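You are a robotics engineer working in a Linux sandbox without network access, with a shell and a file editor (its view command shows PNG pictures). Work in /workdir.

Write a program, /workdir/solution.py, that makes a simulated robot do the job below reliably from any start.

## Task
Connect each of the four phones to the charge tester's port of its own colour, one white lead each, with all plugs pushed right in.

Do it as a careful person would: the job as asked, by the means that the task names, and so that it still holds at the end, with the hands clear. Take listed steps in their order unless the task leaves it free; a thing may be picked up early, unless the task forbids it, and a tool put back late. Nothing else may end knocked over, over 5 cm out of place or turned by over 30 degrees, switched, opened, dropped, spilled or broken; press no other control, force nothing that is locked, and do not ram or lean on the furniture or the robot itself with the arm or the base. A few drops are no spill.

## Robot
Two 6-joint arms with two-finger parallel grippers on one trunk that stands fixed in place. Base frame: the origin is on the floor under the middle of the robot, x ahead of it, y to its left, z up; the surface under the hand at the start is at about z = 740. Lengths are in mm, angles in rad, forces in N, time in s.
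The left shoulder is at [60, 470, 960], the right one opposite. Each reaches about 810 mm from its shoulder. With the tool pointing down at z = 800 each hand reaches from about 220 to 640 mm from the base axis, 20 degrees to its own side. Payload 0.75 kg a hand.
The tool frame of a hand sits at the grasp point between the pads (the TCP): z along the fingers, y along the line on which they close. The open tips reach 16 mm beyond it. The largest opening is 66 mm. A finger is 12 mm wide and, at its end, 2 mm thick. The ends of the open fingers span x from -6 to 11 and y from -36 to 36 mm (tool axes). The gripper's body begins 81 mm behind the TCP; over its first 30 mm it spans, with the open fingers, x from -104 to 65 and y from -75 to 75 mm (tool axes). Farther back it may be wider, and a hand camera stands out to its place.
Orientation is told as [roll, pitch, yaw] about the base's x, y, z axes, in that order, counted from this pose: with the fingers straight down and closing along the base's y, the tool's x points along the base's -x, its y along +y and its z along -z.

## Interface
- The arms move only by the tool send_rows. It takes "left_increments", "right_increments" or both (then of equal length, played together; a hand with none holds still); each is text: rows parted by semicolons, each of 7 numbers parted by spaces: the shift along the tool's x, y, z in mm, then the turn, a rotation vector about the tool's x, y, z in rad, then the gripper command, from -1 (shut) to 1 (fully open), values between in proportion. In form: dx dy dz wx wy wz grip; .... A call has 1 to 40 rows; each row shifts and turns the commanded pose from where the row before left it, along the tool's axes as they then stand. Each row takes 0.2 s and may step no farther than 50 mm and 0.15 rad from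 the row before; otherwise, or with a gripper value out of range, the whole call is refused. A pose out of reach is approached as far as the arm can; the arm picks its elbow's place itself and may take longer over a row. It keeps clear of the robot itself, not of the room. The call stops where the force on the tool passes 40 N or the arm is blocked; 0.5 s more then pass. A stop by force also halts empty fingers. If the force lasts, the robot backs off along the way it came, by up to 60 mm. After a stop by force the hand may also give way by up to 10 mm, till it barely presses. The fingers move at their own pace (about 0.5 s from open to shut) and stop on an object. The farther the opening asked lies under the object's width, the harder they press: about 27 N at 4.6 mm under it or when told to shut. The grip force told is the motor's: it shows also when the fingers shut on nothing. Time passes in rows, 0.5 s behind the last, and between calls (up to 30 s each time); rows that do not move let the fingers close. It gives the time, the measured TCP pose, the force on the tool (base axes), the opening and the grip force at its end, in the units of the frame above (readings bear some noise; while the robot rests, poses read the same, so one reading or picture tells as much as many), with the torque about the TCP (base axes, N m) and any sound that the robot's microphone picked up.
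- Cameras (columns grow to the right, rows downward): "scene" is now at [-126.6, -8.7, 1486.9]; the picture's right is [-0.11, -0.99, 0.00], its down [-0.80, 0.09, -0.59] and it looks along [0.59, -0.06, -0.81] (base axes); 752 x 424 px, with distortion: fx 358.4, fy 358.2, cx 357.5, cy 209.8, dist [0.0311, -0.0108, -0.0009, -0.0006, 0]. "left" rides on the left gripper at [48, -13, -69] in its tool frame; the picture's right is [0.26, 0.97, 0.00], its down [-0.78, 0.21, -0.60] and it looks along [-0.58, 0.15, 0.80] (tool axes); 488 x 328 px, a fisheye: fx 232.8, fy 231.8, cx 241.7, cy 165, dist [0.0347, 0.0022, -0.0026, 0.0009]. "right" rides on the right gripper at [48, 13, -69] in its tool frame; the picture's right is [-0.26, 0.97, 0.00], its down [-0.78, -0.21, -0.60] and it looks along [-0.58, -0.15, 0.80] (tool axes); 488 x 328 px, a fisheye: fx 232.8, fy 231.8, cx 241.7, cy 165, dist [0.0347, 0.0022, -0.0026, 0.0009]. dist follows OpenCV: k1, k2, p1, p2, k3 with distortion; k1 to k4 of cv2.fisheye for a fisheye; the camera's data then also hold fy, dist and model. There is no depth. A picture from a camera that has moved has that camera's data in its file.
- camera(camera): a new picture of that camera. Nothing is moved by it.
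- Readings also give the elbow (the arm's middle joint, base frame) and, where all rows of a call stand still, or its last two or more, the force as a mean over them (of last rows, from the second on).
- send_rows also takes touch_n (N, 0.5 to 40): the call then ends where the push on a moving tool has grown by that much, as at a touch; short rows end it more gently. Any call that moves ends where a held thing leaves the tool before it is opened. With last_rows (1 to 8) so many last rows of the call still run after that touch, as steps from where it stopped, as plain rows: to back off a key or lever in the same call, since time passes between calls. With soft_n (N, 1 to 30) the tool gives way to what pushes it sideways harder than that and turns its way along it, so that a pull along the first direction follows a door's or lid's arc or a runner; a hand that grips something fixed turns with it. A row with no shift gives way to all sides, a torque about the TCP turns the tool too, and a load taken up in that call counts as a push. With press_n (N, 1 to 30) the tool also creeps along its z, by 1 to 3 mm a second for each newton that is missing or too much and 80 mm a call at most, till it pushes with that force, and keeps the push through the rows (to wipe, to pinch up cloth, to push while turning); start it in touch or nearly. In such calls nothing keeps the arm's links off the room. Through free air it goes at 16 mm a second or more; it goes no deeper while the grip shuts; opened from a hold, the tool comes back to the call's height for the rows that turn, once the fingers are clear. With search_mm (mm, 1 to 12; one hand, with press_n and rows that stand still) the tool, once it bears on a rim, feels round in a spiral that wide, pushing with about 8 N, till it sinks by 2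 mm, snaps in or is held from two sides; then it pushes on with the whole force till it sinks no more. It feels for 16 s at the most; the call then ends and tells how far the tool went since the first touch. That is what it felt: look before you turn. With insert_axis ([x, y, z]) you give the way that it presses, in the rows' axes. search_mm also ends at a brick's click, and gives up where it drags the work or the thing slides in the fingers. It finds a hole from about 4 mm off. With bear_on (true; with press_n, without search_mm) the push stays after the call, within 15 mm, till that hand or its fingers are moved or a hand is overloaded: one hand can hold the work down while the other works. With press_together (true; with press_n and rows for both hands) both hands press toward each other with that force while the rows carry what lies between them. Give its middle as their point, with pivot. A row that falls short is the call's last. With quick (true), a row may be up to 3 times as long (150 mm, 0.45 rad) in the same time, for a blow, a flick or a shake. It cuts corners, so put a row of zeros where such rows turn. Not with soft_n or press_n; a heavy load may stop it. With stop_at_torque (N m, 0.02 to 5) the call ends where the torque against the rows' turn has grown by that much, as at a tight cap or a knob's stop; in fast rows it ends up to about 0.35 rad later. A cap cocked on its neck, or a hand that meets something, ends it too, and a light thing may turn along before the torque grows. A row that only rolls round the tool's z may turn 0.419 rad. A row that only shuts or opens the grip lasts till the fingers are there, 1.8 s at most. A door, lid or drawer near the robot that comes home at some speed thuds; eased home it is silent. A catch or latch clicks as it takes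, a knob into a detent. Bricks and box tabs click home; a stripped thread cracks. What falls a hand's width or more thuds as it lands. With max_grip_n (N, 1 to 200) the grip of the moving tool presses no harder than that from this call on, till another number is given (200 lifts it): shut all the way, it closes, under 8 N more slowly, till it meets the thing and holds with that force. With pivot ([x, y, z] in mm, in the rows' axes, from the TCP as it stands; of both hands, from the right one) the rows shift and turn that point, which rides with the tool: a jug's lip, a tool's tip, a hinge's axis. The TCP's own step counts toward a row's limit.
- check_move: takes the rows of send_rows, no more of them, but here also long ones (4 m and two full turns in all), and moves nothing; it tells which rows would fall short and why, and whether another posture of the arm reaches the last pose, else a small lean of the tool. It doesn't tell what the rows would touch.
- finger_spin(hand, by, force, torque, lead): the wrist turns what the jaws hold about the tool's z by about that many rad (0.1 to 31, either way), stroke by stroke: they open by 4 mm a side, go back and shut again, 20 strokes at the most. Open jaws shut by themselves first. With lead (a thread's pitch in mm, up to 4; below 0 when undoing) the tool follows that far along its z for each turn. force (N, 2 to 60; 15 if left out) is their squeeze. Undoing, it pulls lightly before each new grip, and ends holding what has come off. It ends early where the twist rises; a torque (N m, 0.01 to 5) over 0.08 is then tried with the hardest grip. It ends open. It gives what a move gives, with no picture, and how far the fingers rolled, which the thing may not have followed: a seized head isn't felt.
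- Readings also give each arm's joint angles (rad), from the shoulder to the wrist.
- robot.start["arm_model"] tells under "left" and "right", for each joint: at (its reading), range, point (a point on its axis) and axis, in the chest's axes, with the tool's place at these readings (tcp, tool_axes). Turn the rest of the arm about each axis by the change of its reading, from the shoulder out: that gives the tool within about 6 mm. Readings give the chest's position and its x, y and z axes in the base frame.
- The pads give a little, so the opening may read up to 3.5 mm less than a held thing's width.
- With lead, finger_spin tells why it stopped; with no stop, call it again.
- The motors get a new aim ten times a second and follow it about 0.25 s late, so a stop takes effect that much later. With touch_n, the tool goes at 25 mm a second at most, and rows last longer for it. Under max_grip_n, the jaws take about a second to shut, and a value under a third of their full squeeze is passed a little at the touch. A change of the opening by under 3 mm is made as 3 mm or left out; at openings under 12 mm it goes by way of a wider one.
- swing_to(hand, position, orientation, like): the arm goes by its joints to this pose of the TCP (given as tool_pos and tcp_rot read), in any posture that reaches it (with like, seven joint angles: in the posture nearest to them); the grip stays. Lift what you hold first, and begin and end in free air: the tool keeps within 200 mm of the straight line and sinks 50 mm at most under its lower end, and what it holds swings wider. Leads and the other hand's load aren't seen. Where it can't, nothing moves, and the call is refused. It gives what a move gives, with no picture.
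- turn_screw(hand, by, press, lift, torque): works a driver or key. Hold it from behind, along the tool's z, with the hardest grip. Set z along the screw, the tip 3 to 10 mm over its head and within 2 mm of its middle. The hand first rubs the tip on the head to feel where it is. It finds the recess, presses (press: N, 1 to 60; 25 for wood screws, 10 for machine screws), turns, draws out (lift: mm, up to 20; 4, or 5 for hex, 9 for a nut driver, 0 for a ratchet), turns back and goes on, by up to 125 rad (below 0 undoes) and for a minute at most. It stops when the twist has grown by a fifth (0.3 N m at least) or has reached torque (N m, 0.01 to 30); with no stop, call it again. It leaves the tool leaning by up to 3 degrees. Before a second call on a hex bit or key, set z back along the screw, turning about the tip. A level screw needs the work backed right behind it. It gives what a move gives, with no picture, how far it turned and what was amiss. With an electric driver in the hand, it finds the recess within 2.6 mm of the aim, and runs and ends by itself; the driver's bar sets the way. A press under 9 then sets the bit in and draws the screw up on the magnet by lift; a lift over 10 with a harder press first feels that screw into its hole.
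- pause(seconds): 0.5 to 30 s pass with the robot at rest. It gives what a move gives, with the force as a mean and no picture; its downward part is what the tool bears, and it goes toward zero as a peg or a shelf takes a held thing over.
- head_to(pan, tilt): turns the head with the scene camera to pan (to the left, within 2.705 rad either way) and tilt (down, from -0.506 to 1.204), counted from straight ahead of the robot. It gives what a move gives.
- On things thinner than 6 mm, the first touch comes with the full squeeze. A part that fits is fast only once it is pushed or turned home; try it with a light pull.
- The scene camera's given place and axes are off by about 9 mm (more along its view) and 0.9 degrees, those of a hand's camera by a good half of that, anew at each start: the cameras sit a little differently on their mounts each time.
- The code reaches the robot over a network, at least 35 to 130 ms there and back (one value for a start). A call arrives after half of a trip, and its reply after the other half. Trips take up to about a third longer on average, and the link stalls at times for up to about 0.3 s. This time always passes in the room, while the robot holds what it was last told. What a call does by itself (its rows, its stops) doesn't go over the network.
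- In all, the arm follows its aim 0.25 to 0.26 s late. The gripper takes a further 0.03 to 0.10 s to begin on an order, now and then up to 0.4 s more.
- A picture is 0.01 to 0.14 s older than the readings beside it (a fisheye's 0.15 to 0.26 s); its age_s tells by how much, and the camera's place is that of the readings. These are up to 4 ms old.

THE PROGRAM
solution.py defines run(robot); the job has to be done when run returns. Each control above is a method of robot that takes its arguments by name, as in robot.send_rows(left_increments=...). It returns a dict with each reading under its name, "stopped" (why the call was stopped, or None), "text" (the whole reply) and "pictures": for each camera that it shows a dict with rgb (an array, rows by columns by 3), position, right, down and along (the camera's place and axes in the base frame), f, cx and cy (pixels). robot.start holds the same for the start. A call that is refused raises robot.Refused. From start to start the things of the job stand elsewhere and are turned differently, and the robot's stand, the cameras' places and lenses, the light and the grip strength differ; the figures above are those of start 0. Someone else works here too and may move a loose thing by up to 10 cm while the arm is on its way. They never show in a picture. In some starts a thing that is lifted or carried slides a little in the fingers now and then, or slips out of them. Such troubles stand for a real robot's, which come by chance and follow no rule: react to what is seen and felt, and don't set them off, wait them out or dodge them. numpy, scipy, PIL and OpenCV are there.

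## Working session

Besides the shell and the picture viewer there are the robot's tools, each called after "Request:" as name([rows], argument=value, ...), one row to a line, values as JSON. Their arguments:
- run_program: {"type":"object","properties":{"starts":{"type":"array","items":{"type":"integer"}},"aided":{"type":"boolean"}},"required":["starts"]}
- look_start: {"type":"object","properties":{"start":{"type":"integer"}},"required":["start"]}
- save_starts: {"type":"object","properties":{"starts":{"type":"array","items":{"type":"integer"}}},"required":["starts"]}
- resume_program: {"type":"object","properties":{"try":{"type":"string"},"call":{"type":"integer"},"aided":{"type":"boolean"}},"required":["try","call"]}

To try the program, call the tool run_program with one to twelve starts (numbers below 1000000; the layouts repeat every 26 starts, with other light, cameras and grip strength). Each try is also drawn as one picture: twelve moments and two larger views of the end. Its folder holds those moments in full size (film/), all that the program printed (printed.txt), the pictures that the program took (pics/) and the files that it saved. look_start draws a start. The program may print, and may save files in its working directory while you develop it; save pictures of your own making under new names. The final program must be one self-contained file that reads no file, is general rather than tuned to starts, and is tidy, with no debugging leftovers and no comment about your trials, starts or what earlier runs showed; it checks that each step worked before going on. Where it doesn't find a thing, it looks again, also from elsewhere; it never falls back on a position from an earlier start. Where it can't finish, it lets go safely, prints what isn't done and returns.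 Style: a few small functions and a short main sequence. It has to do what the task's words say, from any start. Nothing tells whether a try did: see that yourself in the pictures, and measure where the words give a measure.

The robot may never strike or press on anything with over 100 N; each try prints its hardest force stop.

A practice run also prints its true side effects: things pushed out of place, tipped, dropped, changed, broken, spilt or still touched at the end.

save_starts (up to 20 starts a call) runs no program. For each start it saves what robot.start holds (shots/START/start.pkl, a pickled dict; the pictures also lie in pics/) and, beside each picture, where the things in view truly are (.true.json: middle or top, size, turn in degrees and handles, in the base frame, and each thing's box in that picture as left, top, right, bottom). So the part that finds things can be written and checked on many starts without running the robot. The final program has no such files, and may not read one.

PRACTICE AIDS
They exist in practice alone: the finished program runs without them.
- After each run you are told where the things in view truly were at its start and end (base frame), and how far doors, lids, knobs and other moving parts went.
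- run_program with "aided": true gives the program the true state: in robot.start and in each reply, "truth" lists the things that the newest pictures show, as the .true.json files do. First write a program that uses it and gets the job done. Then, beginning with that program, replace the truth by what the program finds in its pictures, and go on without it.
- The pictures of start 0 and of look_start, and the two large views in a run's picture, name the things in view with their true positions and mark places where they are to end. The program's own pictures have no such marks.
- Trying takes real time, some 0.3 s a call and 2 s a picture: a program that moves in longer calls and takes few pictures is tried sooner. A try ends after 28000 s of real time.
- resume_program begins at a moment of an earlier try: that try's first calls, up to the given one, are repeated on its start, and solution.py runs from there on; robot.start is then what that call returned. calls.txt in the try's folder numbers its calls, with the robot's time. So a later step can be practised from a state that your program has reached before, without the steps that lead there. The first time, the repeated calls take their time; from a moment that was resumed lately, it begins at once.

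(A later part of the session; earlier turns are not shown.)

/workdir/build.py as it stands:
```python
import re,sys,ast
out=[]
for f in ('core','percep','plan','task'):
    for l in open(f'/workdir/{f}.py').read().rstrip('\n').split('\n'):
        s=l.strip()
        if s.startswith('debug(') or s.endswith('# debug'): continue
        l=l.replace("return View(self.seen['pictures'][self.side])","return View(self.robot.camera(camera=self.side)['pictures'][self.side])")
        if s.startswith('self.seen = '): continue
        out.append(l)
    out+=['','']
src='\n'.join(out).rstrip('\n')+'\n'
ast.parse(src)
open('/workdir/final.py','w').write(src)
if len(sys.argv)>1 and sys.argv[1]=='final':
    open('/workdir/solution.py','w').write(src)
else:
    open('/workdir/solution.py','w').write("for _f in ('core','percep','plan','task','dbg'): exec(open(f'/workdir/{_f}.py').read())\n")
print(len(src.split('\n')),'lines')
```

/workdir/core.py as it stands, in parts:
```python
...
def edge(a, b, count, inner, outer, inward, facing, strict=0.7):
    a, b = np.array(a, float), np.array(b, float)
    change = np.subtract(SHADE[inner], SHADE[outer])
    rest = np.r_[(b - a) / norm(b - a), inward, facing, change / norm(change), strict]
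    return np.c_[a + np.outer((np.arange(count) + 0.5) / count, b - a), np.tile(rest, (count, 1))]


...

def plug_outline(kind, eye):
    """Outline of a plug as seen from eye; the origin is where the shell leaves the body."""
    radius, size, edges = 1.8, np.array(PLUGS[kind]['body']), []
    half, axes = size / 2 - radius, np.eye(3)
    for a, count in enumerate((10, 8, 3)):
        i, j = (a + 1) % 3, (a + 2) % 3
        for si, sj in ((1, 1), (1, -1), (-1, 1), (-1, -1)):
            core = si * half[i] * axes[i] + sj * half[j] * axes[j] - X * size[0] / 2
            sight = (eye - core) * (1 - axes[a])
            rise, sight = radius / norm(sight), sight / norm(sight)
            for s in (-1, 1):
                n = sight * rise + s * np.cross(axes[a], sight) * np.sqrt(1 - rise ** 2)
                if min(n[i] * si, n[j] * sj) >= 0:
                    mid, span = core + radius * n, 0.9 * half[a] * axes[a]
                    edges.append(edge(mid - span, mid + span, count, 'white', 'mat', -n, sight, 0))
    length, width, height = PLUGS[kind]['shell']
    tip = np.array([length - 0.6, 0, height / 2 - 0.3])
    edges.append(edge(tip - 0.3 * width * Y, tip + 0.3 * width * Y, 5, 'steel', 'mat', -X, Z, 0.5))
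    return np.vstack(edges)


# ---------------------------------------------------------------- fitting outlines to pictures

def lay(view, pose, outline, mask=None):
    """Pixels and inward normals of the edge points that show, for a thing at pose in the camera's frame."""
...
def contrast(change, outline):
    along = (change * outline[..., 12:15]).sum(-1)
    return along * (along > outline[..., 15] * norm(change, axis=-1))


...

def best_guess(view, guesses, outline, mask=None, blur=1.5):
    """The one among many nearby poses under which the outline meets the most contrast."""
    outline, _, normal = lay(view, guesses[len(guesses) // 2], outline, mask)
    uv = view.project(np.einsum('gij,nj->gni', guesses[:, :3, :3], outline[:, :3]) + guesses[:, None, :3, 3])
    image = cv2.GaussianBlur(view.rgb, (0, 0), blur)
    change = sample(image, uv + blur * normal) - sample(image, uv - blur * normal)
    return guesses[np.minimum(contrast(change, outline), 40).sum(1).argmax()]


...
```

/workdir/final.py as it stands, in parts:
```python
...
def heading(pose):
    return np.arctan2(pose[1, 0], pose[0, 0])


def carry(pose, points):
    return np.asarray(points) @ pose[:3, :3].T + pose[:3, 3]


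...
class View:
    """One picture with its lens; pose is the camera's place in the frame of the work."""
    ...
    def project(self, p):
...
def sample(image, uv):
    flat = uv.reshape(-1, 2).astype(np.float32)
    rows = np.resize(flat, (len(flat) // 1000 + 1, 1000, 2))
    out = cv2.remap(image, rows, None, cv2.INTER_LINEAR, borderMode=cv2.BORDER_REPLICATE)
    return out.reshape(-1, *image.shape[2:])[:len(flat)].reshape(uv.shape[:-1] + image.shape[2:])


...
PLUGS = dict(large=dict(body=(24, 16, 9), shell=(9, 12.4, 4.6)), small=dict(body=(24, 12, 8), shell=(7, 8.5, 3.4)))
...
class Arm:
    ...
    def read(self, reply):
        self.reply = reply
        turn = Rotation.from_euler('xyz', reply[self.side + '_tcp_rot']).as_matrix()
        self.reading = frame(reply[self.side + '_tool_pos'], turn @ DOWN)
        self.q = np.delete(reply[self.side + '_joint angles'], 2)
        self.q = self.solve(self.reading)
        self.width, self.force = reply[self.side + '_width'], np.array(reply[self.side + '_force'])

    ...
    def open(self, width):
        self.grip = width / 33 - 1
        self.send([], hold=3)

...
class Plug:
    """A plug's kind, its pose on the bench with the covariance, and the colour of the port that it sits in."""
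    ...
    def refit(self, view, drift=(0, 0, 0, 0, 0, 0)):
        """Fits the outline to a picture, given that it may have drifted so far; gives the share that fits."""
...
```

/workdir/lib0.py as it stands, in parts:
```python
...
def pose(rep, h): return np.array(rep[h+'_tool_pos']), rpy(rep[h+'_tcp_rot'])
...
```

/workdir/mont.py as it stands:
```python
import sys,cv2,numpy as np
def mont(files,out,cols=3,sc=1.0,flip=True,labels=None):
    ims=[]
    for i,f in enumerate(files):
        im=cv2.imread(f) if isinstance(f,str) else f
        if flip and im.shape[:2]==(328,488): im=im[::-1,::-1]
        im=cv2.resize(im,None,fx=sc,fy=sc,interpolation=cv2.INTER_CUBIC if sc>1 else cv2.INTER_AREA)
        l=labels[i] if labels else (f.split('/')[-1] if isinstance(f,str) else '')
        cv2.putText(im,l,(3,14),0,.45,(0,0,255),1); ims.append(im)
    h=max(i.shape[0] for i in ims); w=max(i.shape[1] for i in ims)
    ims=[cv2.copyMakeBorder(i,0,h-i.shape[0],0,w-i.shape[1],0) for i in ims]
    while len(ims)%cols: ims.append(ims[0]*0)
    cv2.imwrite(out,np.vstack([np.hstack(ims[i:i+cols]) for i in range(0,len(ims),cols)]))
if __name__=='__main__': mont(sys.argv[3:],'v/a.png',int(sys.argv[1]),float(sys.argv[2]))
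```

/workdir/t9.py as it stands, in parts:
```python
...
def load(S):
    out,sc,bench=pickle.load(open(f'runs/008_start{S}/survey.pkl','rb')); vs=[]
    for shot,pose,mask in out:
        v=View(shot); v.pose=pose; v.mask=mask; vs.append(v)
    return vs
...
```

View /workdir/v/b.png

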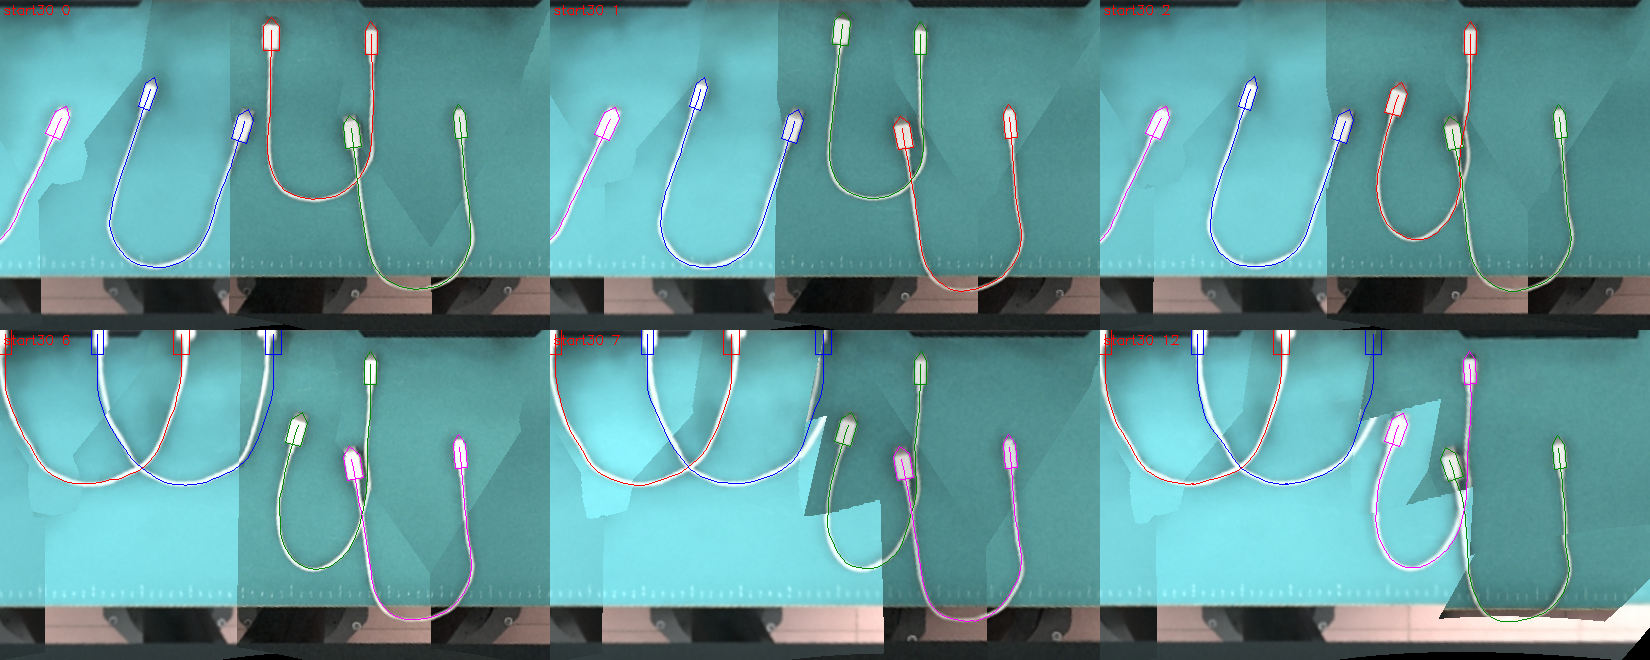

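View /workdir/v/a.png

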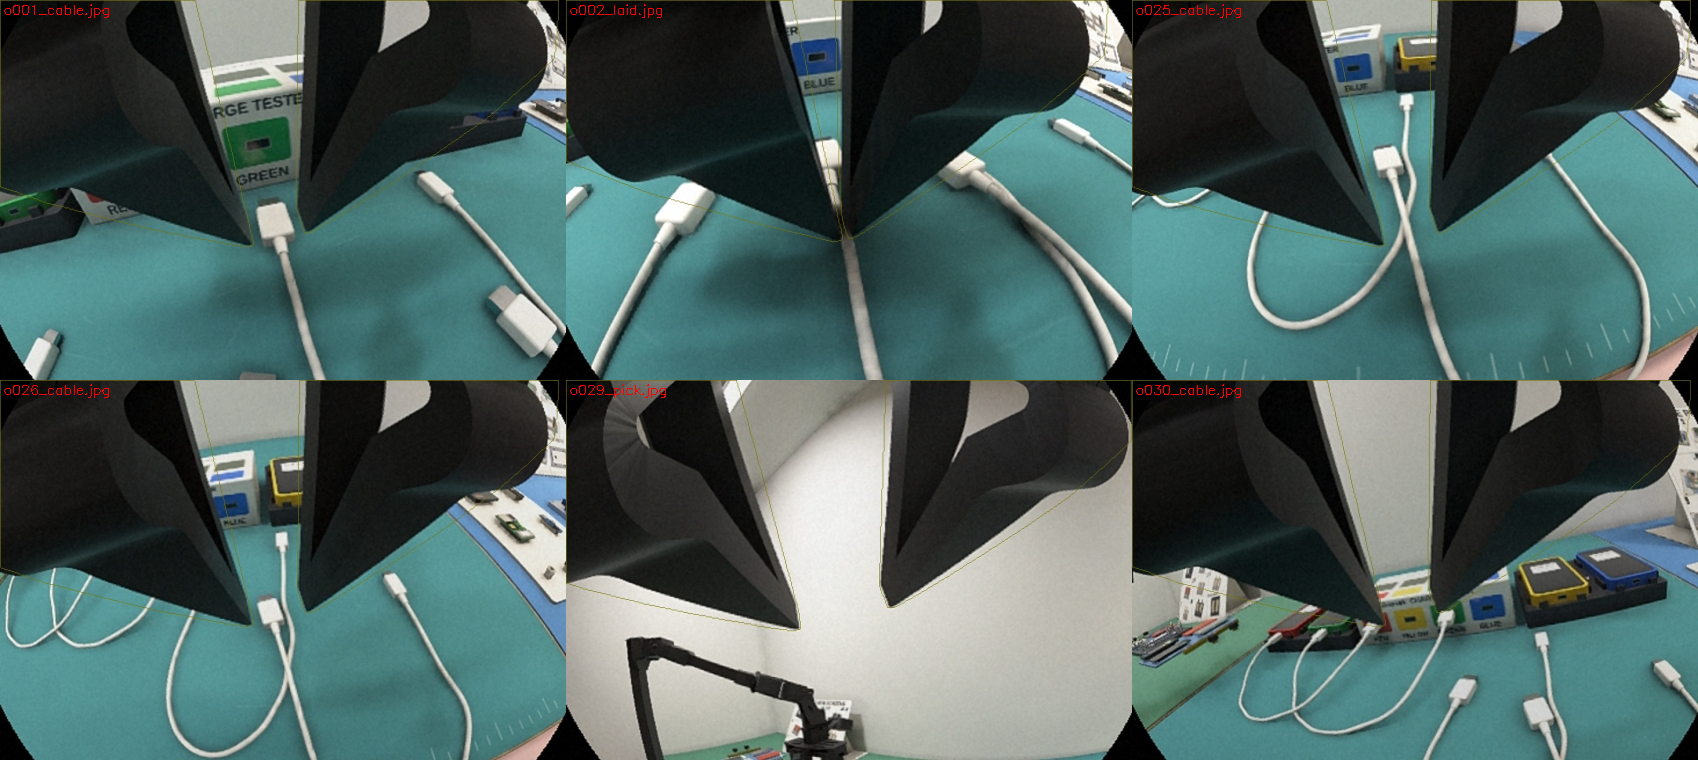

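```bash
cd /workdir && n=$(grep -n "pic 25$" runs/016_start30/dbg.txt | cut -d: -f1); sed -n "$((n-7)),$((n+75))p" runs/016_start30/dbg.txt | cut -c1-150 | grep -v "^clear\|^SURVEY"; grep -n -i "stop\|block\|short" runs/016_start30/calls.txt | cut -c1-220 | head
```

```text
left look 0.81 108 [-0.28  0.1   0.13 -0.01 -0.12  0.06]
left look 0.79 177 [-0.69 -0.09 -0.55  0.04 -0.03 -0.04]
left look 0.83 311 [ 0.57  0.25 -0.4  -0.04  0.02 -0.08]
right look 0.92 416 [-0.17  0.01  0.24 -0.04  0.04  0.06]
right look 0.88 222 [-0.07  0.06 -0.15  0.05 -0.01 -0.01]
right look 0.9 126 [ 0.12  0.06 -0.01  0.01 -0.03 -0.04]
=== order ['blue', 'yellow'] blocking [(0, 'large')] next blue large pic 25
grip right 0.2 0.24
right look 0.93 113 [ 0.02  0.05 -0.31 -0.01 -0.    0.  ]
steer [-0.86 -0.73 -5.58] [-0.46  0.03 -0.29] [  3.  30.   7.   4. -12.   5.] [ -1.  63.  13. -12. -59.  18.] [0.6 1.5 2.1]
steer [-0.74 -0.39 -5.36] [-0.35  0.04 -0.38] [  6.  46.   4.  -5. -17.  23.] [  3.  17.  -3. -10.  -4.  18.] [-0.2  1.1  0.6]
steer [-0.75 -0.09 -5.17] [-0.35  0.05 -0.38] [  9.  62.   0. -13. -20.  41.] [ 3. 16. -3. -9. -5. 18.] [-0.3  0.7  2.1]
steer [ -0.72   0.15 -15.15] [-0.24  0.05 -0.35] [ 12. 106.  -3. -37. -53.  76.] [  3.  45.  -4. -25. -30.  36.] [-0.2  1.   1.6]
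steer [ -0.59   0.32 -15.06] [-0.23 -0.06 -0.36] [ 16. 150.  -7. -64. -85. 115.] [  3.  44.  -3. -23. -32.  35.] [0.3 0.2 1.9]
steer [ -0.39   0.43 -14.96] [-0.23 -0.06 -0.35] [  19.  193.  -11.  -90. -117.  153.] [  4.  44.  -3. -27. -32.  39.] [-0.7  0.1  2.8]
cable width 0.0 [-1.2 -2.4  1.1]
right look 0.85 177 [-0.36 -0.13  0.07 -0.01 -0.12 -0.07]
right look 0.88 283 [-0.18 -0.08 -0.24 -0.01 -0.01  0.06]
right look 0.87 491 [ 0.09  0.08  0.16  0.02  0.02 -0.03]
left look 0.81 322 [ 0.14  0.25 -0.09 -0.02 -0.   -0.01]
left look 0.78 176 [-0.61 -0.35 -0.18 -0.02 -0.08 -0.  ]
left look 0.8 107 [ 0.12  0.    0.06  0.01 -0.12  0.08]
=== order ['blue', 'yellow'] blocking [(0, 'large')] next blue large pic 26
grip right 0.2 0.24
right look 0.98 115 [ 0.11 -0.07 -0.12 -0.02 -0.04  0.02]
steer [ 6.24  7.92 -9.14] [-0.82 -0.89 -0.09] [  25.  211.   -4.  -91. -136.  154.] [  19.  213.   44.  -77. -194.  146.] [1.8 0.7 2.6]
steer [ 6.33  8.12 -8.84] [-0.82 -0.89 -0.09] [  31.  261.  -49. -128. -128.  191.] [  6.  50. -45. -38.   7.  38.] [0.2 0.6 2.4]
steer [ 6.75  8.55 -8.14] [-0.7  -0.94 -0.18] [  37.  308.  -95. -165. -119.  228.] [  6.  49. -45. -37.   8.  37.] [1.6 0.  2.3]
steer [  6.88   8.66 -18.14] [-0.64 -0.99 -0.17] [  43.  384. -141. -219. -138.  285.] [  6.  76. -46. -53. -18.  56.] [-0.6  0.2  1.9]
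steer [  6.98   8.76 -18.04] [-0.64 -0.99 -0.17] [  48.  459. -187. -273. -157.  341.] [  6.  75. -46. -54. -19.  57.] [ 0.1 -0.8  2.4]
steer [  7.08   8.76 -17.94] [-0.64 -0.99 -0.16] [  54.  534. -234. -326. -175.  397.] [  6.  75. -46. -54. -19.  56.] [-0.1 -0.4  2.5]
cable width 0.0 [-1.  -1.9  0.9]
right look 0.86 189 [-0.57 -0.3   0.08 -0.05 -0.03 -0.02]
right look 0.82 267 [-0.36  0.18  0.17 -0.01 -0.04  0.01]
right look 0.85 537 [-0.05  0.51 -0.37  0.11  0.05 -0.06]
left look 0.81 321 [ 0.24  0.55 -0.5  -0.08  0.13 -0.04]
left look 0.8 181 [-0.43 -0.41 -0.07 -0.01 -0.17 -0.02]
left look 0.77 99 [ 0.05 -0.1  -0.2   0.05 -0.03  0.08]
left look 0.74 64 [-0.32 -0.06 -0.03  0.   -0.02  0.  ]
left look 0.76 187 [-0.5  -0.35  0.2  -0.   -0.06 -0.04]
left look 0.78 270 [ 0.68  0.42  0.1  -0.01  0.13 -0.05]
right look 0.82 496 [ 0.04  0.33 -0.3  -0.06 -0.03 -0.  ]
right look 0.75 367 [ 0.05  0.24  0.57  0.08 -0.1   0.03]
right look 0.87 194 [-0.56 -0.64 -0.18 -0.19  0.06 -0.04]
=== order ['blue', 'yellow'] blocking [(0, 'large')] next blue large pic 27
grip right 0.1 0.24
right look 0.93 109 [ 0.19  0.11  0.18 -0.02 -0.12  0.09]
steer [ 52.21  46.   -10.84] [-1.94 -3.78 -1.91] [  37.  551. -186. -240. -286.  279.] [  57.  432.   80. -122. -434.  182.] [0.5 1.5 3.2]
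steer [45.97 41.74 -0.9 ] [-1.05 -3.26 -1.76] [  16.  670. -415. -333. -183.  359.] [ -21.  167. -261. -124.   97.  107.] [-2.  -4.2  2. ]
steer [45.75 41.47 -0.88] [-1.04 -3.14 -1.76] [  -6.  790. -643. -423.  -80.  435.] [ -21.  120. -229.  -93.  103.   80.] [-1.5 -4.5  1.3]
steer [ 45.52  41.15 -11.09] [-1.1  -3.14 -1.82] [ -27.  864. -863. -522.   -5.  524.] [ -22.  146. -228.  -95.   77.   82.] [-2.3 -4.3  0.7]
steer [ 45.41  40.97 -11.08] [-1.1  -3.09 -1.82] [  -49.   864. -1052.  -634.    59.   627.] [ -21.  146. -228.  -96.   77.   85.] [-1.7 -3.3  2.7]
steer [-22.42 -12.85 -41.44] [-7.16  4.9   3.61] [  -26.   834. -1038.  -609.   105.   572.] [ -22.  145. -227.  -94.   77.   83.] [-2.7 -5.7  2.6]
cable width 0.0 [-1.3 -3.4  1.5]
right look 0.85 313 [-0.57 -0.21  0.35 -0.02 -0.03  0.06]
right look 0.82 356 [-0.69 -0.23  0.04 -0.08  0.12 -0.1 ]
right look 0.85 577 [ 0.08  0.85 -0.29  0.03 -0.06 -0.03]
left look 0.81 325 [ 0.23  0.17 -0.13  0.02  0.08 -0.03]
left look 0.8 180 [-0.22  0.2   0.08  0.04 -0.14  0.13]
left look 0.78 105 [ 0.03 -0.53  0.02 -0.06 -0.03 -0.04]
=== order ['blue', 'yellow'] blocking [(0, 'large')] next blue large pic 28
grip right 0.2 0.24
right look 0.95 135 [-0.02  0.16  0.05  0.02 -0.08  0.05]
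steer [105.41 118.15 -87.26] [-4.98 -5.25 -5.17] [-177. 1448. -711. -469. -622.  515.] [-120.  899. -178. -187. -592.  254.] [-1.1  0.6  4.1]
steer [105.71 118.44 -86.87] [-4.98 -5.31 -5.16] [-235. 1448. -843.  -28. -916.   52.] [ -58.  676. -536. -245.  -79.  229.] [-0.9 -0.4  3.1]
steer [  54.94   10.48 -122.53] [-27.64   1.93  -6.53] [ -225.  1346.  -808.  2736.   344. -2730.] [ -58.  676. -538. -246.  -77.  230.] [-1.  -3.6  1
steer [ 116.27  -85.3  -232.2 ] [-57.22 -11.48 -15.56] [ -235.  1354.  -755.   864.   550. -1064.] [  10.  602. -411. -558.  274.  562.] [-2.1 -3.5 -0
steer [ 236.36  197.89 -198.33] [ 20.9  -56.   -14.94] [-227. 1397. -829.  164. -703. -439.] [  -11.   610.  -314. -1982.    33.  1858.] [0.2 1.  1.4]
steer [  48.56   36.46 -127.84] [-14.04   5.49 -21.48] [-230. 1348. -777.   63. -860.  -22.] [    8.   653.  -366.  -740. -1127.   704.] [0.4 0.8 4.2]
cable width 0.0 [ 0.3 -0.9  3.1]
right look 0.7 593 [-1.16 -0.61  1.07 -0.28  0.    0.01]
right look 0.74 627 [-0.94  0.25  0.49 -0.05  0.01  0.01]
right look 0.73 610 [-0.63  0.25 -0.13  0.   -0.07 -0.04]
left look 0.83 330 [ 0.54  0.62 -0.32  0.04  0.25 -0.06]
```

```bash
cd /workdir && head -3 runs/016_start30/calls.txt | cut -c1-250; awk 'NR>=240 && NR<=300' runs/016_start30/calls.txt | cut -c1-90 | grep -n "" | sed -n 1,60p | cut -d: -f2- | awk '{printf "%s | ", substr($0,1,52)} NR%3==0{print ""}'
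```

```text
1 0.8 s send_rows
2 2.3 s send_rows
3 3.1 s send_rows
240 273.6 s send_rows | 241 273.6 s camera | 242 274.8 s send_rows | 
243 275.8 s send_rows | 244 276.8 s send_rows | 245 278.3 s send_rows | 
246 280.1 s send_rows | 247 281.8 s send_rows | 248 283.4 s send_rows | 
249 284.6 s send_rows | 250 285.9 s send_rows | 251 287.5 s send_rows | 
252 289.9 s send_rows | 253 290.2 s camera | 254 291.8 s send_rows | 
255 291.9 s camera | 256 293.5 s send_rows | 257 293.5 s camera | 
258 294.4 s send_rows | 259 296.1 s send_rows | 260 298.1 s send_rows | 
261 298.1 s camera | 262 299.8 s send_rows | 263 299.9 s camera | 
264 301.5 s send_rows | 265 301.6 s camera | 266 305.3 s camera | 
267 307.3 s send_rows | 268 309.0 s send_rows | 269 309.1 s camera | 
270 310.9 s send_rows | 271 311.9 s send_rows | 272 312.8 s send_rows | 
273 313.6 s send_rows | 274 314.3 s send_rows | 275 315.1 s send_rows | 
276 316.5 s send_rows | 277 317.8 s send_rows | 278 320.0 s send_rows | 
279 322.2 s send_rows | 280 322.2 s camera | 281 323.9 s send_rows | 
282 323.9 s camera | 283 325.6 s send_rows | 284 325.6 s camera | 
285 326.5 s send_rows | 286 328.1 s send_rows | 287 330.2 s send_rows | 
288 330.2 s camera | 289 331.9 s send_rows | 290 332.0 s camera | 
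291 333.6 s send_rows | 292 333.7 s camera | 293 336.6 s camera | 
294 337.5 s send_rows | 295 338.9 s send_rows | 296 340.6 s send_rows | 
297 342.4 s send_rows | 298 342.4 s camera | 299 346.6 s send_rows | 
```

```bash
cd /workdir && cat > solution.py <<'E'
for _f in ('core','percep','plan','task','dbg'): exec(open(f'/workdir/{_f}.py').read())
def run(robot):
    g=18/33-1
    def show(r): print({k:v for k,v in r.items() if k not in('pictures','text','truth') and not k.startswith(('left','chest','head'))}); print('TEXT',r['text'][:900]); print()
    r=robot.send_rows(right_increments=f'0 0 0 0 0 0 {g}'); print(r['right_tool_pos'],r['right_tcp_rot'])
    r=robot.check_move(right_increments='; '.join([f'0 0 5 0 0 0 {g}']*5)); print(r)
    r=robot.send_rows(right_increments='; '.join([f'0 0 5 0 0 0 {g}']*5)); show(r)
    r=robot.send_rows(right_increments='; '.join([f'0 0 0 0 0 0 {g}']*2)); print(r['right_tool_pos'],r['text'][:200])
    r=robot.send_rows(right_increments='; '.join([f'0 0 -5 0 0 0 {g}']*5)); print(r['right_tool_pos'],r['text'][:200])
E
```

```text
(no output)
```

Request:
resume_program(try="016_start30", call=269)

```text
start 30: the program ran to its end; ended at 314 s after 5 calls; force stops 0; side effects: none; picture: runs/017_start30/film.png
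truly, at the start (base frame, mm): charging lead middle [282.0, 255.0, 742.0]; small plug middle [393.0, 259.0, 744.0], turned -115.0 degrees; large plug middle [352.0, 168.0, 744.0], turned -115.0 degrees; charging lead middle [270.0, 63.0, 742.0]; small plug middle [380.0, 78.0, 744.0], turned -109.0 degrees; large plug middle [349.0, -17.0, 744.0], turned -109.0 degrees; charging lead middle [338.0, -93.0, 742.0]; small plug middle [435.0, -146.0, 744.0], turned -90.0 degrees; large plug middle [440.0, -46.0, 744.0], turned -92.0 degrees; charging lead middle [247.0, -192.0, 743.0]; small plug middle [351.0, -235.0, 744.0], turned -85.0 degrees; large plug middle [342.0, -127.0, 745.0], turned -82.0 degrees; green phone middle [546.0, 128.0, 769.0], turned -90.0 degrees; red phone middle [546.0, 220.0, 769.0], turned -90.0 degrees; yellow phone middle [546.0, -178.0, 769.0], turned -90.0 degrees; blue phone middle [546.0, -270.0, 769.0], turned -90.0 degrees
truly, at the end (base frame, mm): charging lead middle [373.0, 133.0, 755.0]; small plug middle [465.0, 220.0, 769.0], turned -90.0 degrees; large plug middle [466.0, 44.0, 772.0], turned -90.0 degrees; charging lead middle [373.0, 39.0, 755.0]; small plug middle [465.0, 129.0, 769.0], turned -90.0 degrees; large plug middle [466.0, -48.0, 772.0], turned -90.0 degrees; charging lead middle [308.0, -103.0, 742.0]; small plug middle [435.0, -145.0, 744.0], turned -93.0 degrees; large plug middle [375.0, -71.0, 744.0], turned -107.0 degrees; charging lead middle [247.0, -193.0, 743.0]; small plug middle [351.0, -235.0, 744.0], turned -85.0 degrees; large plug middle [341.0, -128.0, 745.0], turned -80.0 degrees; coin motor middle [326.0, -417.0, 753.0], turned -90.0 degrees; red phone middle [546.0, 220.0, 769.0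], turned -90.0 degrees; yellow phone middle [546.0, -178.0, 769.0], turned -90.0 degrees; blue phone middle [546.0, -270.0, 769.0], turned -90.0 degrees
[259.5, -135.8, 794.1] [-0.002, -0.255, 0.126]
{'stopped': None, 'text': 'every row is in reach', 'every row is in reach': '', 'pictures': {}}
{'stopped': None, 't': 311.4, 'right_tool_pos': [262.5, -137.1, 768.5], 'right_tcp_rot': [-0.009, -0.25, 0.136], 'right_force': [-1.2, -1.2, 3.2], 'right_ft_torque': [-0.18, 0.02, -0.09], 'right_width': 18.0, 'right_gripper_force': 0.0, 'right_joint angles': [1.133, 0.452, 0.0, 2.058, -0.422, 0.543, 1.351], 'right_elbow': [138.1, -302.8, 1204.0], "right joints allow a turn about the tool's z of": [1.047, -0.698]}
TEXT t: 311.4
left_tool_pos: [342.5, 328.6, 943.5]
left_tcp_rot: [-0.004, 0.016, 0.003]
left_force: [2.4, -1.3, -1.4]
left_ft_torque: [0.06, 0.08, 0.0]
left_width: 65.9
left_gripper_force: 0.1
left_joint angles: [0.457, -0.054, 0.0, 2.035, 0.012, 1.175, 0.456]
left_elbow: [98.9, 451.2, 1263.0]
right_tool_pos: [262.5, -137.1, 768.5]
right_tcp_rot: [-0.009, -0.25, 0.136]
right_force: [-1.2, -1.2, 3.2]
right_ft_torque: [-0.18, 0.02, -0.09]
right_width: 18.0
right_gripper_force: 0.0
right_joint angles: [1.133, 0.452, 0.0, 2.058, -0.422, 0.543, 1.351]
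right_elbow: [138.1, -302.8, 1204.0]
right joints allow a turn about the tool's z of: [1.047, -0.698]
chest position: [-0.1, 0.0, 960.0]
chest axes: [[1.0, 0.0, 0.0], [0.0, 1.0, 0.0], [0.0, 0.0, 1.0]]
head pan, tilt: [-0.101, 0.873]

[262.6, -137.1, 768.3] t: 312.4
left_tool_pos: [342.5, 328.6, 943.5]
left_tcp_rot: [-0.004, 0.016, 0.003]
left_force: [2.7, -0.9, -0.3]
left_mean force: [2.1, -1.46, -0.49]
left_ft_torque: [0.02, 0.12, 0.04]
left_width: 65.
[258.9, -140.4, 780.6] t: 314.0
left_tool_pos: [342.5, 328.7, 943.6]
left_tcp_rot: [-0.004, 0.016, 0.003]
left_force: [2.3, -0.3, -0.5]
left_ft_torque: [-0.05, 0.06, 0.02]
left_width: 65.9
left_gripper_force: 0.2
left_joint
```

```bash
cd /workdir && cat > solution.py <<'E'
for _f in ('core','percep','plan','task','dbg'): exec(open(f'/workdir/{_f}.py').read())
def run(robot):
    g=18/33-1
    def show(r): print(r['right_tool_pos'],r['right_joint angles'],r['stopped'],{k:v for k,v in r.items() if k not in('pictures','text','truth') and not k.startswith(('left','right_','chest','head'))}); print('TEXT',[l for l in r['text'].split('\n') if not l.startswith(('left','right_','chest','head'))]); print()
    r=robot.check_move(right_increments='; '.join([f'0 0 5 0 0 0 {g}']*9)); print(r['text'][:600])
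    r=robot.send_rows(right_increments='; '.join([f'0 0 5 0 0 0 {g}']*7)); show(r)
    r=robot.send_rows(right_increments='; '.join([f'0 0 5 0 0 0 {g}']*2)); show(r)
    r=robot.send_rows(right_increments='; '.join([f'0 0 -5 0 0 0 {g}']*9)); show(r)
    print(robot.start.get('arm_model',{}).get('right',{}).get('range'))
E
python - <<'E'
import pickle
s=pickle.load(open('/workdir/shots/0/start.pkl','rb')); print(s['arm_model']['right']['range'])
E
```

```text
[[-3.05433, 3.05433], [-1.81514, 1.22173], [0.0, 0.0], [0.03491, 3.10669], [-3.05433, 3.05433], [-1.8326, 2.19911], [-3.05433, 3.05433]]
```

Request:
resume_program(try="016_start30", call=269)

```text
start 30: the program ran to its end; ended at 315 s after 4 calls; force stops 1, the hardest at 40 N; side effects: none; picture: runs/018_start30/film.png
truly, at the start (base frame, mm): charging lead middle [282.0, 255.0, 742.0]; small plug middle [393.0, 259.0, 744.0], turned -115.0 degrees; large plug middle [352.0, 168.0, 744.0], turned -115.0 degrees; charging lead middle [270.0, 63.0, 742.0]; small plug middle [380.0, 78.0, 744.0], turned -109.0 degrees; large plug middle [349.0, -17.0, 744.0], turned -109.0 degrees; charging lead middle [338.0, -93.0, 742.0]; small plug middle [435.0, -146.0, 744.0], turned -90.0 degrees; large plug middle [440.0, -46.0, 744.0], turned -92.0 degrees; charging lead middle [247.0, -192.0, 743.0]; small plug middle [351.0, -235.0, 744.0], turned -85.0 degrees; large plug middle [342.0, -127.0, 745.0], turned -82.0 degrees; green phone middle [546.0, 128.0, 769.0], turned -90.0 degrees; red phone middle [546.0, 220.0, 769.0], turned -90.0 degrees; yellow phone middle [546.0, -178.0, 769.0], turned -90.0 degrees; blue phone middle [546.0, -270.0, 769.0], turned -90.0 degrees
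truly, at the end (base frame, mm): charging lead middle [373.0, 133.0, 755.0]; small plug middle [465.0, 220.0, 769.0], turned -90.0 degrees; large plug middle [466.0, 44.0, 772.0], turned -90.0 degrees; charging lead middle [373.0, 39.0, 755.0]; small plug middle [465.0, 129.0, 769.0], turned -90.0 degrees; large plug middle [466.0, -48.0, 772.0], turned -90.0 degrees; charging lead middle [308.0, -103.0, 742.0]; small plug middle [435.0, -145.0, 744.0], turned -93.0 degrees; large plug middle [375.0, -71.0, 744.0], turned -107.0 degrees; charging lead middle [247.0, -193.0, 743.0]; large plug middle [341.0, -128.0, 745.0], turned -79.0 degrees; coin motor middle [326.0, -417.0, 753.0], turned -90.0 degrees; red phone middle [546.0, 220.0, 769.0], turned -90.0 degrees; yellow phone middle [546.0, -178.0, 769.0], turned -90.0 degrees; blue phone middle [546.0, -270.0, 769.0], turned -90.0 degrees; clamp knob middle [518.0, 520.0, 750.0], turned -90.0 degrees
every row is in reach
[264.3, -139.0, 758.4] [1.126, 0.48, 0.0, 2.056, -0.436, 0.522, 1.36] None {'stopped': None, 't': 311.1, "right joints allow a turn about the tool's z of": [1.047, -0.698]}
TEXT ['t: 311.1', "right joints allow a turn about the tool's z of: [1.047, -0.698]"]

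[265.3, -139.1, 757.3] [1.126, 0.483, 0.0, 2.056, -0.447, 0.518, 1.367] stopped in row 2 (right hand): the force on the tool passed its limit at 40 N (the readings are from after the stop); the commanded pose is now the measured one {'stopped': 'stopped in row 2 (right hand): the force on the tool passed its limit at 40 N (the readings are from after the stop); the commanded pose is now the measured one', 't': 312.9, "right joints allow a turn about the tool's z of": [1.047, -0.698], 'stops so far': '1, the hardest at 40 N', 'stopped in row 2 (right hand)': 'the force on the tool passed its limit at 40 N (the readings are from after the stop); the commanded pose is now the measured one'}
TEXT ['t: 312.9', "right joints allow a turn about the tool's z of: [1.047, -0.698]", 'stops so far: 1, the hardest at 40 N', 'stopped in row 2 (right hand): the force on the tool passed its limit at 40 N (the readings are from after the stop); the commanded pose is now the measured one']

[254.3, -141.7, 797.0] [1.152, 0.365, 0.0, 2.07, -0.38, 0.63, 1.316] None {'stopped': None, 't': 315.2, "right joints allow a turn about the tool's z of": [1.745, -4.363], 'stops so far': '1, the hardest at 40 N'}
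TEXT ['t: 315.2', "right joints allow a turn about the tool's z of: [1.745, -4.363]", 'stops so far: 1, the hardest at 40 N']

[[-3.05433, 3.05433], [-1.81514, 1.22173], [0.0, 0.0], [0.03491, 3.10669], [-3.05433, 3.05433], [-1.8326, 2.19911], [-3.05433, 3.05433]]
```

```bash
cd /workdir && cat > solution.py <<'E'
for _f in ('core','percep','plan','task','dbg'): exec(open(f'/workdir/{_f}.py').read())
def run(robot):
    g=18/33-1
    def show(r): print(r['right_tool_pos'],r['stopped'],[l for l in r['text'].split('\n') if not l.startswith(('left','right_','chest','head','t:'))]); print()
    r=robot.send_rows(right_increments=f'0 0 0 0 0 0 {g}')
    R=Rotation.from_euler('xyz',r['right_tcp_rot']).as_matrix()@DOWN
    def rows(v,n): return '; '.join([' '.join(f'{x:.4f}' for x in R.T@v)+f' 0 0 0 {g}']*n)
    r=robot.check_move(right_increments=rows([-2,0,-4],7)); print(r)
    r=robot.send_rows(right_increments=rows([-2,0,-4],7)); show(r)
    r=robot.send_rows(right_increments=rows([-4,0,0],5)); show(r)
    r=robot.send_rows(right_increments=rows([0,0,0],2)); show(r)
    r=robot.send_rows(right_increments=rows([5,0,5],4)); show(r)
E
```

```text
(no output)
```

Request:
resume_program(try="016_start30", call=269)

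```text
start 30: the program ran to its end; ended at 315 s after 6 calls; force stops 0; side effects: none; picture: runs/019_start30/film.png
truly, at the start (base frame, mm): charging lead middle [282.0, 255.0, 742.0]; small plug middle [393.0, 259.0, 744.0], turned -115.0 degrees; large plug middle [352.0, 168.0, 744.0], turned -115.0 degrees; charging lead middle [270.0, 63.0, 742.0]; small plug middle [380.0, 78.0, 744.0], turned -109.0 degrees; large plug middle [349.0, -17.0, 744.0], turned -109.0 degrees; charging lead middle [338.0, -93.0, 742.0]; small plug middle [435.0, -146.0, 744.0], turned -90.0 degrees; large plug middle [440.0, -46.0, 744.0], turned -92.0 degrees; charging lead middle [247.0, -192.0, 743.0]; small plug middle [351.0, -235.0, 744.0], turned -85.0 degrees; large plug middle [342.0, -127.0, 745.0], turned -82.0 degrees; green phone middle [546.0, 128.0, 769.0], turned -90.0 degrees; red phone middle [546.0, 220.0, 769.0], turned -90.0 degrees; yellow phone middle [546.0, -178.0, 769.0], turned -90.0 degrees; blue phone middle [546.0, -270.0, 769.0], turned -90.0 degrees
truly, at the end (base frame, mm): charging lead middle [373.0, 133.0, 755.0]; small plug middle [465.0, 220.0, 769.0], turned -90.0 degrees; large plug middle [466.0, 44.0, 772.0], turned -90.0 degrees; charging lead middle [373.0, 39.0, 755.0]; small plug middle [465.0, 129.0, 769.0], turned -90.0 degrees; large plug middle [466.0, -48.0, 772.0], turned -90.0 degrees; charging lead middle [308.0, -103.0, 742.0]; small plug middle [435.0, -145.0, 744.0], turned -93.0 degrees; large plug middle [375.0, -71.0, 744.0], turned -107.0 degrees; charging lead middle [247.0, -193.0, 743.0]; large plug middle [341.0, -128.0, 745.0], turned -80.0 degrees; coin motor middle [326.0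, -417.0, 753.0], turned -90.0 degrees; yellow phone middle [546.0, -178.0, 769.0], turned -90.0 degrees; red phone middle [546.0, 220.0, 769.0], turned -90.0 degrees; blue phone middle [546.0, -270.0, 769.0], turned -90.0 degrees; grilled earpiece middle [326.0, -459.0, 753.0], turned -90.0 degrees
{'stopped': None, 'text': "right hand would fall short: row 5, 6, 7 (row 5: the arm would meet the robot's body; short by 5.0 mm and 0.0 rad; no clear posture reaches the last pose from here; it does with the tool turned by [-0.209, 0.157, -0.052] rad about the base axes)", 'right hand would fall short': "row 5, 6, 7 (row 5: the arm would meet the robot's body; short by 5.0 mm and 0.0 rad; no clear posture reaches the last pose from here; it does with the tool turned by [-0.209, 0.157, -0.052] rad about the base axes)", 'pictures': {}}
[253.2, -136.1, 779.4] None ["right hand out of reach, approached as far as the arm can: row 5 (row 5: the arm would meet the robot's body; short by 4.0 mm and 0.0 rad)", "right joints allow a turn about the tool's z of: [0.698, -0.524]"]

[253.0, -136.3, 779.2] None ["right hand out of reach, approached as far as the arm can: row 1 (row 1: the arm would meet the robot's body; short by 4.0 mm and 0.0 rad)", "right joints allow a turn about the tool's z of: [0.698, -0.524]"]

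[252.8, -136.5, 779.0] None ["right joints allow a turn about the tool's z of: [0.698, -0.524]"]

[266.2, -144.5, 781.8] None ["right joints allow a turn about the tool's z of: [1.745, -4.189]"]
```

```bash
cd /workdir && python build.py && cat > t31.py <<'E'
import glob,pickle,sys,os
os.chdir('/tmp')
for _f in ('core','percep','plan','task','dbg'): exec(open(f'/workdir/{_f}.py').read())
os.chdir('/workdir')
from mont import mont
def loadc(pat):
    out=[]
    for f in sorted(glob.glob(pat)):
        d=pickle.load(open(f,'rb')); v=View(d['shot']); v.pose,v.mask=d['pose'],d['mask']; d['view']=v; d['f']=f; out.append(d)
    return out
def rect(d,z=0,s=8,pose=None):
    P=np.stack(np.meshgrid(np.arange(-50,15,1/s),np.arange(12,-12,-1/s),[z],indexing='xy'),-1)[:,:,0]
    v=d['view']; return sample(v.rgb,v.project(carry(inv(v.pose)@(d['plug'] if pose is None else pose),P)))
if __name__=='__main__':
    D=[d for d in loadc('runs/016_start*/c*.pkl') if d['name']=='pick' and d['truth'] and 'start30' not in d['f']]
    ims=[]
    for kind in PLUGS:
        S=[d for d in D if d['kind']==kind and norm(carry(d['plug'],-(12 if kind=='large' else 13)*X)-d['truth']['c'])<1.2]
        print(kind,len(S),S[0]['truth'])
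        for z in (0,(4.5 if kind=='large' else 4)):
            im=np.mean([rect(d,z,12) for d in S],0)[...,::-1].astype(np.uint8).copy()
            for x in range(-50,15,5): cv2.line(im,((x+50)*12,0),((x+50)*12,14 if x%10 else 40),(0,0,255))
            for y in range(-12,12,2): cv2.line(im,(0,(12-y)*12),(20 if y else 60,(12-y)*12),(0,0,255))
            ims.append(im)
    mont(ims,'v/a.png',2,1.0)
E
python t31.py
```

```text
984 lines
large 23 {'name': 'large plug', 'centre': [423.0, 49.0, 744.0], 'size': [16.0, 9.0, 42.0], 'yaw': -115.0, 'tilt': 90, 'foot_top_z': [740.0, 749.0], 'c': array([-105.,   74.,    4.])}
small 21 {'name': 'small plug', 'centre': [376.0, -49.0, 744.0], 'size': [12.0, 8.0, 40.0], 'yaw': -101.0, 'tilt': 90, 'foot_top_z': [740.0, 748.0], 'c': array([-152.,  -24.,    4.])}
```

View /workdir/v/a.png

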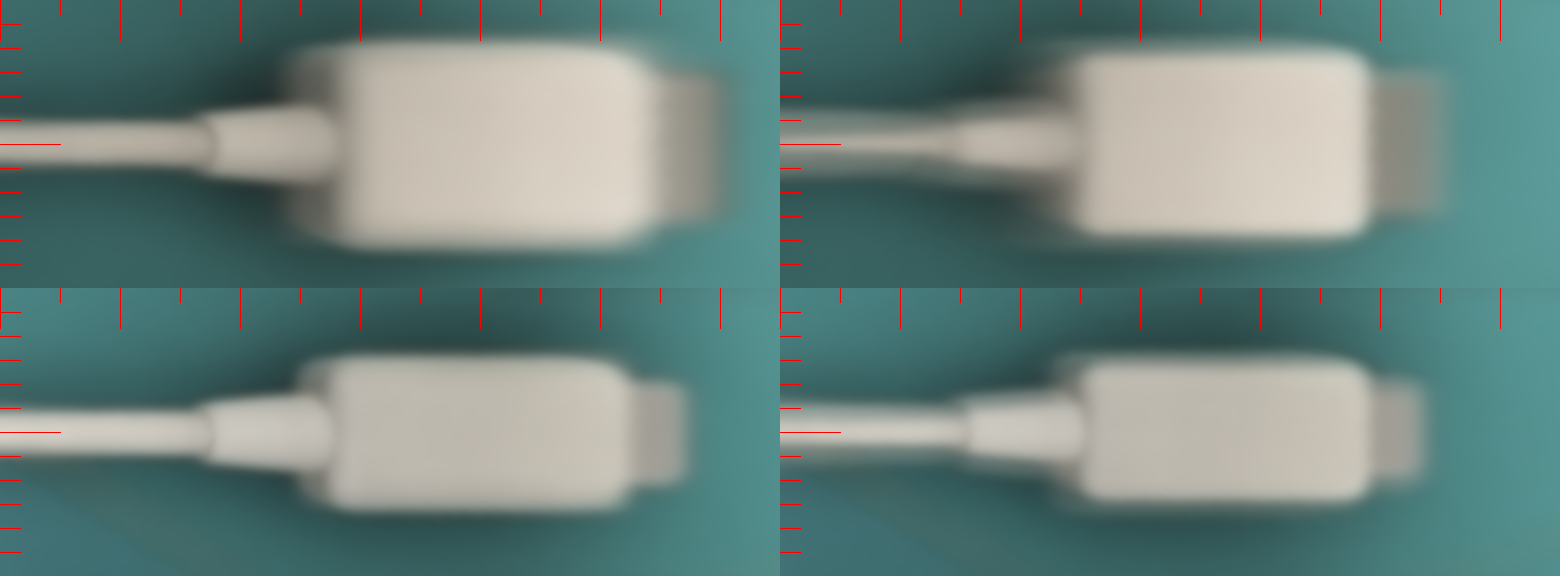

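```bash
cd /workdir && cat > t32.py <<'E'
from t31 import *
D=[d for d in loadc('runs/016_start*/c*.pkl') if d['truth'] and not ('start30' in d['f'] and int(d['f'][-7:-4])>24)]
def err(d,pose): return np.r_[carry(pose,-(12 if d['kind']=='large' else 13)*X)-d['truth']['c'], np.degrees(heading(pose))-d['truth']['yaw']-90, np.degrees(np.arcsin(-pose[2,0]))]
if __name__=='__main__':
    for name in ('pick','held','seat'):
        for kind in PLUGS:
            E=np.array([err(d,d['plug']) for d in D if d['name']==name and d['kind']==kind])
            print(name,kind,len(E),'mean',E.mean(0),'sd',E.std(0),'max',abs(E).max(0))
    H=[d for d in D if d['name']=='held']
    R=np.array([np.r_[carry(inv(d['hand']),d['truth']['c']),d['truth']['tilt']] for d in H]).reshape(-1,3,4)
    print(np.c_[R[:,1]-R[:,0],R[:,2]-R[:,1]].round(1)[abs(R[:,2]-R[:,0])[:,:3].max(1)>1.3])
E
python t32.py
```

```text
pick large 28 mean [0.13 0.14 0.27 0.24 1.36] sd [0.32 0.38 0.45 0.89 1.06] max [0.8  0.89 1.81 2.93 4.37]
pick small 28 mean [ 0.2   0.23 -0.02  0.01  0.66] sd [0.59 0.66 0.32 0.55 0.89] max [1.93 1.98 0.83 1.06 2.57]
held large 42 mean [ 0.4   0.16 -0.03  0.19 -0.02] sd [0.49 0.48 0.59 0.57 1.38] max [1.37 1.12 1.44 1.44 3.68]
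held small 42 mean [ 0.38  0.22  0.04 -0.1  -0.01] sd [1.11 0.52 0.47 0.43 1.28] max [4.58 2.18 1.16 1.08 4.2 ]
seat large 12 mean [-0.03  0.1   0.11 -0.25  0.66] sd [0.14 0.25 0.16 0.31 0.75] max [0.34 0.58 0.33 0.75 2.69]
seat small 12 mean [ 0.25  0.3   0.32 -0.2   0.81] sd [0.23 0.46 0.14 0.25 0.38] max [0.7  0.83 0.56 0.57 1.5 ]
[[ 0.8  0.6  1.5  0.  -0.1  0.3  0.4 -1. ]
 [-1.1 -0.9  2.2  2.  -0.   0.8 -0.2  0. ]
 [-0.3 -1.   1.1  1.  -0.1 -0.1  0.2 -1. ]
 [ 2.1  1.4 -0.2 -1.  -0.6 -0.6  0.5 -1. ]
 [ 1.2  0.7 -0.5 -1.   0.1  0.7  0.4  0. ]
 [ 0.2 -1.3 -0.6  0.   0.3  0.  -0.  -2. ]
 [-1.1 -0.2  0.8  1.   0.4  0.5  0.7 -1. ]]
```

```bash
cd /workdir && python - <<'E'
s=open('core.py').read()
a=s.index('def plug_outline'); b=s.index('# ---------------------------------------------------------------- fitting')
s=s[:a]+'''def rounded_box(mid, size, radius, counts, eye, shade):
    """The edges along which a box with rounded corners stands out when seen from eye."""
    half, axes, edges = np.array(size) / 2 - radius, np.eye(3), []
    for a, count in enumerate(counts):
        i, j = (a + 1) % 3, (a + 2) % 3
        for si, sj in ((1, 1), (1, -1), (-1, 1), (-1, -1)):
            core = mid + si * half[i] * axes[i] + sj * half[j] * axes[j]
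            sight = (eye - core) * (1 - axes[a])
            rise, sight = radius / norm(sight), sight / norm(sight)
            for s in (-1, 1):
                n = sight * rise + s * np.cross(axes[a], sight) * np.sqrt(1 - rise ** 2)
                if min(n[i] * si, n[j] * sj) >= 0:
                    spot, span = core + radius * n, half[a] * axes[a]
                    edges.append(edge(spot - span, spot + span, count, shade, 'mat', -n, sight, 0))
    return np.vstack(edges)


def plug_outline(kind, eye):
    """Outline of a plug as seen from eye; the origin is where the shell leaves the body."""
    size, (length, width, height) = PLUGS[kind]['body'], PLUGS[kind]['shell']
    body = rounded_box(-12 * X, size, 1.8, (10, 12, 3), eye, 'white')
    shell = rounded_box(X * length / 2, (length, width, height), 0.5, (5, 6, 1), eye, 'steel')
    side = np.cross(X, eye) / norm(eye[1:])
    sleeve = [edge(-32.5 * X + s * 2.55 * side, -26 * X + s * 3.1 * side, 4, 'white', 'mat', -s * side, eye, 0) for s in (-1, 1)]
    return np.vstack([body[(body[:, 0] > -22) | (abs(body[:, :3] @ side) > 3.7)], shell[shell[:, 0] > 0.55 * length], *sleeve])


'''+s[b:]
s=s.replace('''def best_guess(view, guesses, outline, mask=None, blur=1.5):
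    """The one among many nearby poses under which the outline meets the most contrast."""''','''def best_guess(view, guesses, outline, mask=None, blur=1.5, costs=0):
    """The one among many nearby poses under which the outline meets the most contrast, less its cost."""''')
s=s.replace("return guesses[np.minimum(contrast(change, outline), 40).sum(1).argmax()]","return guesses[(np.minimum(contrast(change, outline), 40).sum(1) - costs).argmax()]")
open('core.py','w').write(s)
E
cat > t33.py <<'E'
from t32 import *
def draw(d,pose):
    v=d['view']; s=4; im=cv2.resize(v.shot['rgb'][...,::-1],None,fx=s,fy=s,interpolation=cv2.INTER_CUBIC)
    e,uv,n=lay(v,inv(v.pose)@pose,plug_outline(d['kind'],(inv(pose)@v.pose)[:3,3]))
    for u in uv: cv2.circle(im,tuple(int(x) for x in ((u+.5)*s-.5)*16),18,(0,0,255),-1,cv2.LINE_AA,4)
    c=(v.project(carry(inv(v.pose)@pose,-14*X))*s).astype(int)
    return cv2.getRectSubPix(im,(280,380),tuple(map(float,c)))[::-1,::-1].copy()
if __name__=='__main__':
    idx=list(map(int,sys.argv[1:])); ims=[]
    for i in idx:
        d=D[i]; p=Plug(d['kind'],d['plug'],[1,.3,.5,.01,.03,.01]); sh=p.refit(d['view']); print(i,d['name'],d['kind'],round(sh,2),err(d,d['plug']),err(d,p.pose)); ims.append(draw(d,p.pose))
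    mont(ims,'v/a.png',6,1.0)
E
python t33.py 0 1 2 3 4 40 5 6 7 8 9 44
```

```text
0 pick large 0.85 [0.23 0.07 0.3  0.31 1.77] [0.16 0.07 0.35 0.33 1.58]
1 pick large 0.75 [0.38 0.19 0.59 0.47 1.94] [0.41 0.18 0.58 0.46 1.27]
2 held large 0.66 [0.29 0.28 0.24 0.49 1.8 ] [0.49 0.15 0.08 0.38 1.06]
3 held large 0.5 [ 0.63  0.67  0.94 -0.02 -0.46] [ 0.85  0.72  0.9  -0.05 -0.52]
4 held large 0.61 [ 0.32  0.37 -0.22  0.18  0.33] [ 0.45  0.4  -0.29  0.1   0.13]
40 seat small 0.81 [ 0.18  0.83  0.24 -0.13  0.23] [ 0.14  0.84  0.32 -0.28  0.22]
5 pick small 0.9 [-0.11 -0.05 -0.09 -1.06  1.56] [-0.06 -0.06 -0.06 -1.07  2.25]
6 pick small 0.9 [-0.57 -0.1   0.34 -0.93  2.57] [-0.67 -0.05  0.46 -0.84  2.68]
7 held small 0.56 [-0.64  0.07  0.72 -0.83  4.2 ] [-0.59  0.3   0.53 -1.04  3.18]
8 held small 0.58 [-0.96  0.6   0.59 -0.74 -3.42] [-0.9   0.51  0.65 -0.56 -2.95]
9 held small 0.51 [ 0.4   0.07  0.54 -0.87 -0.11] [ 0.36 -0.05  0.56 -0.62 -0.04]
44 seat large 0.82 [ 0.01  0.09  0.13 -0.64  0.75] [ 0.02  0.07  0.13 -0.53  0.95]
```

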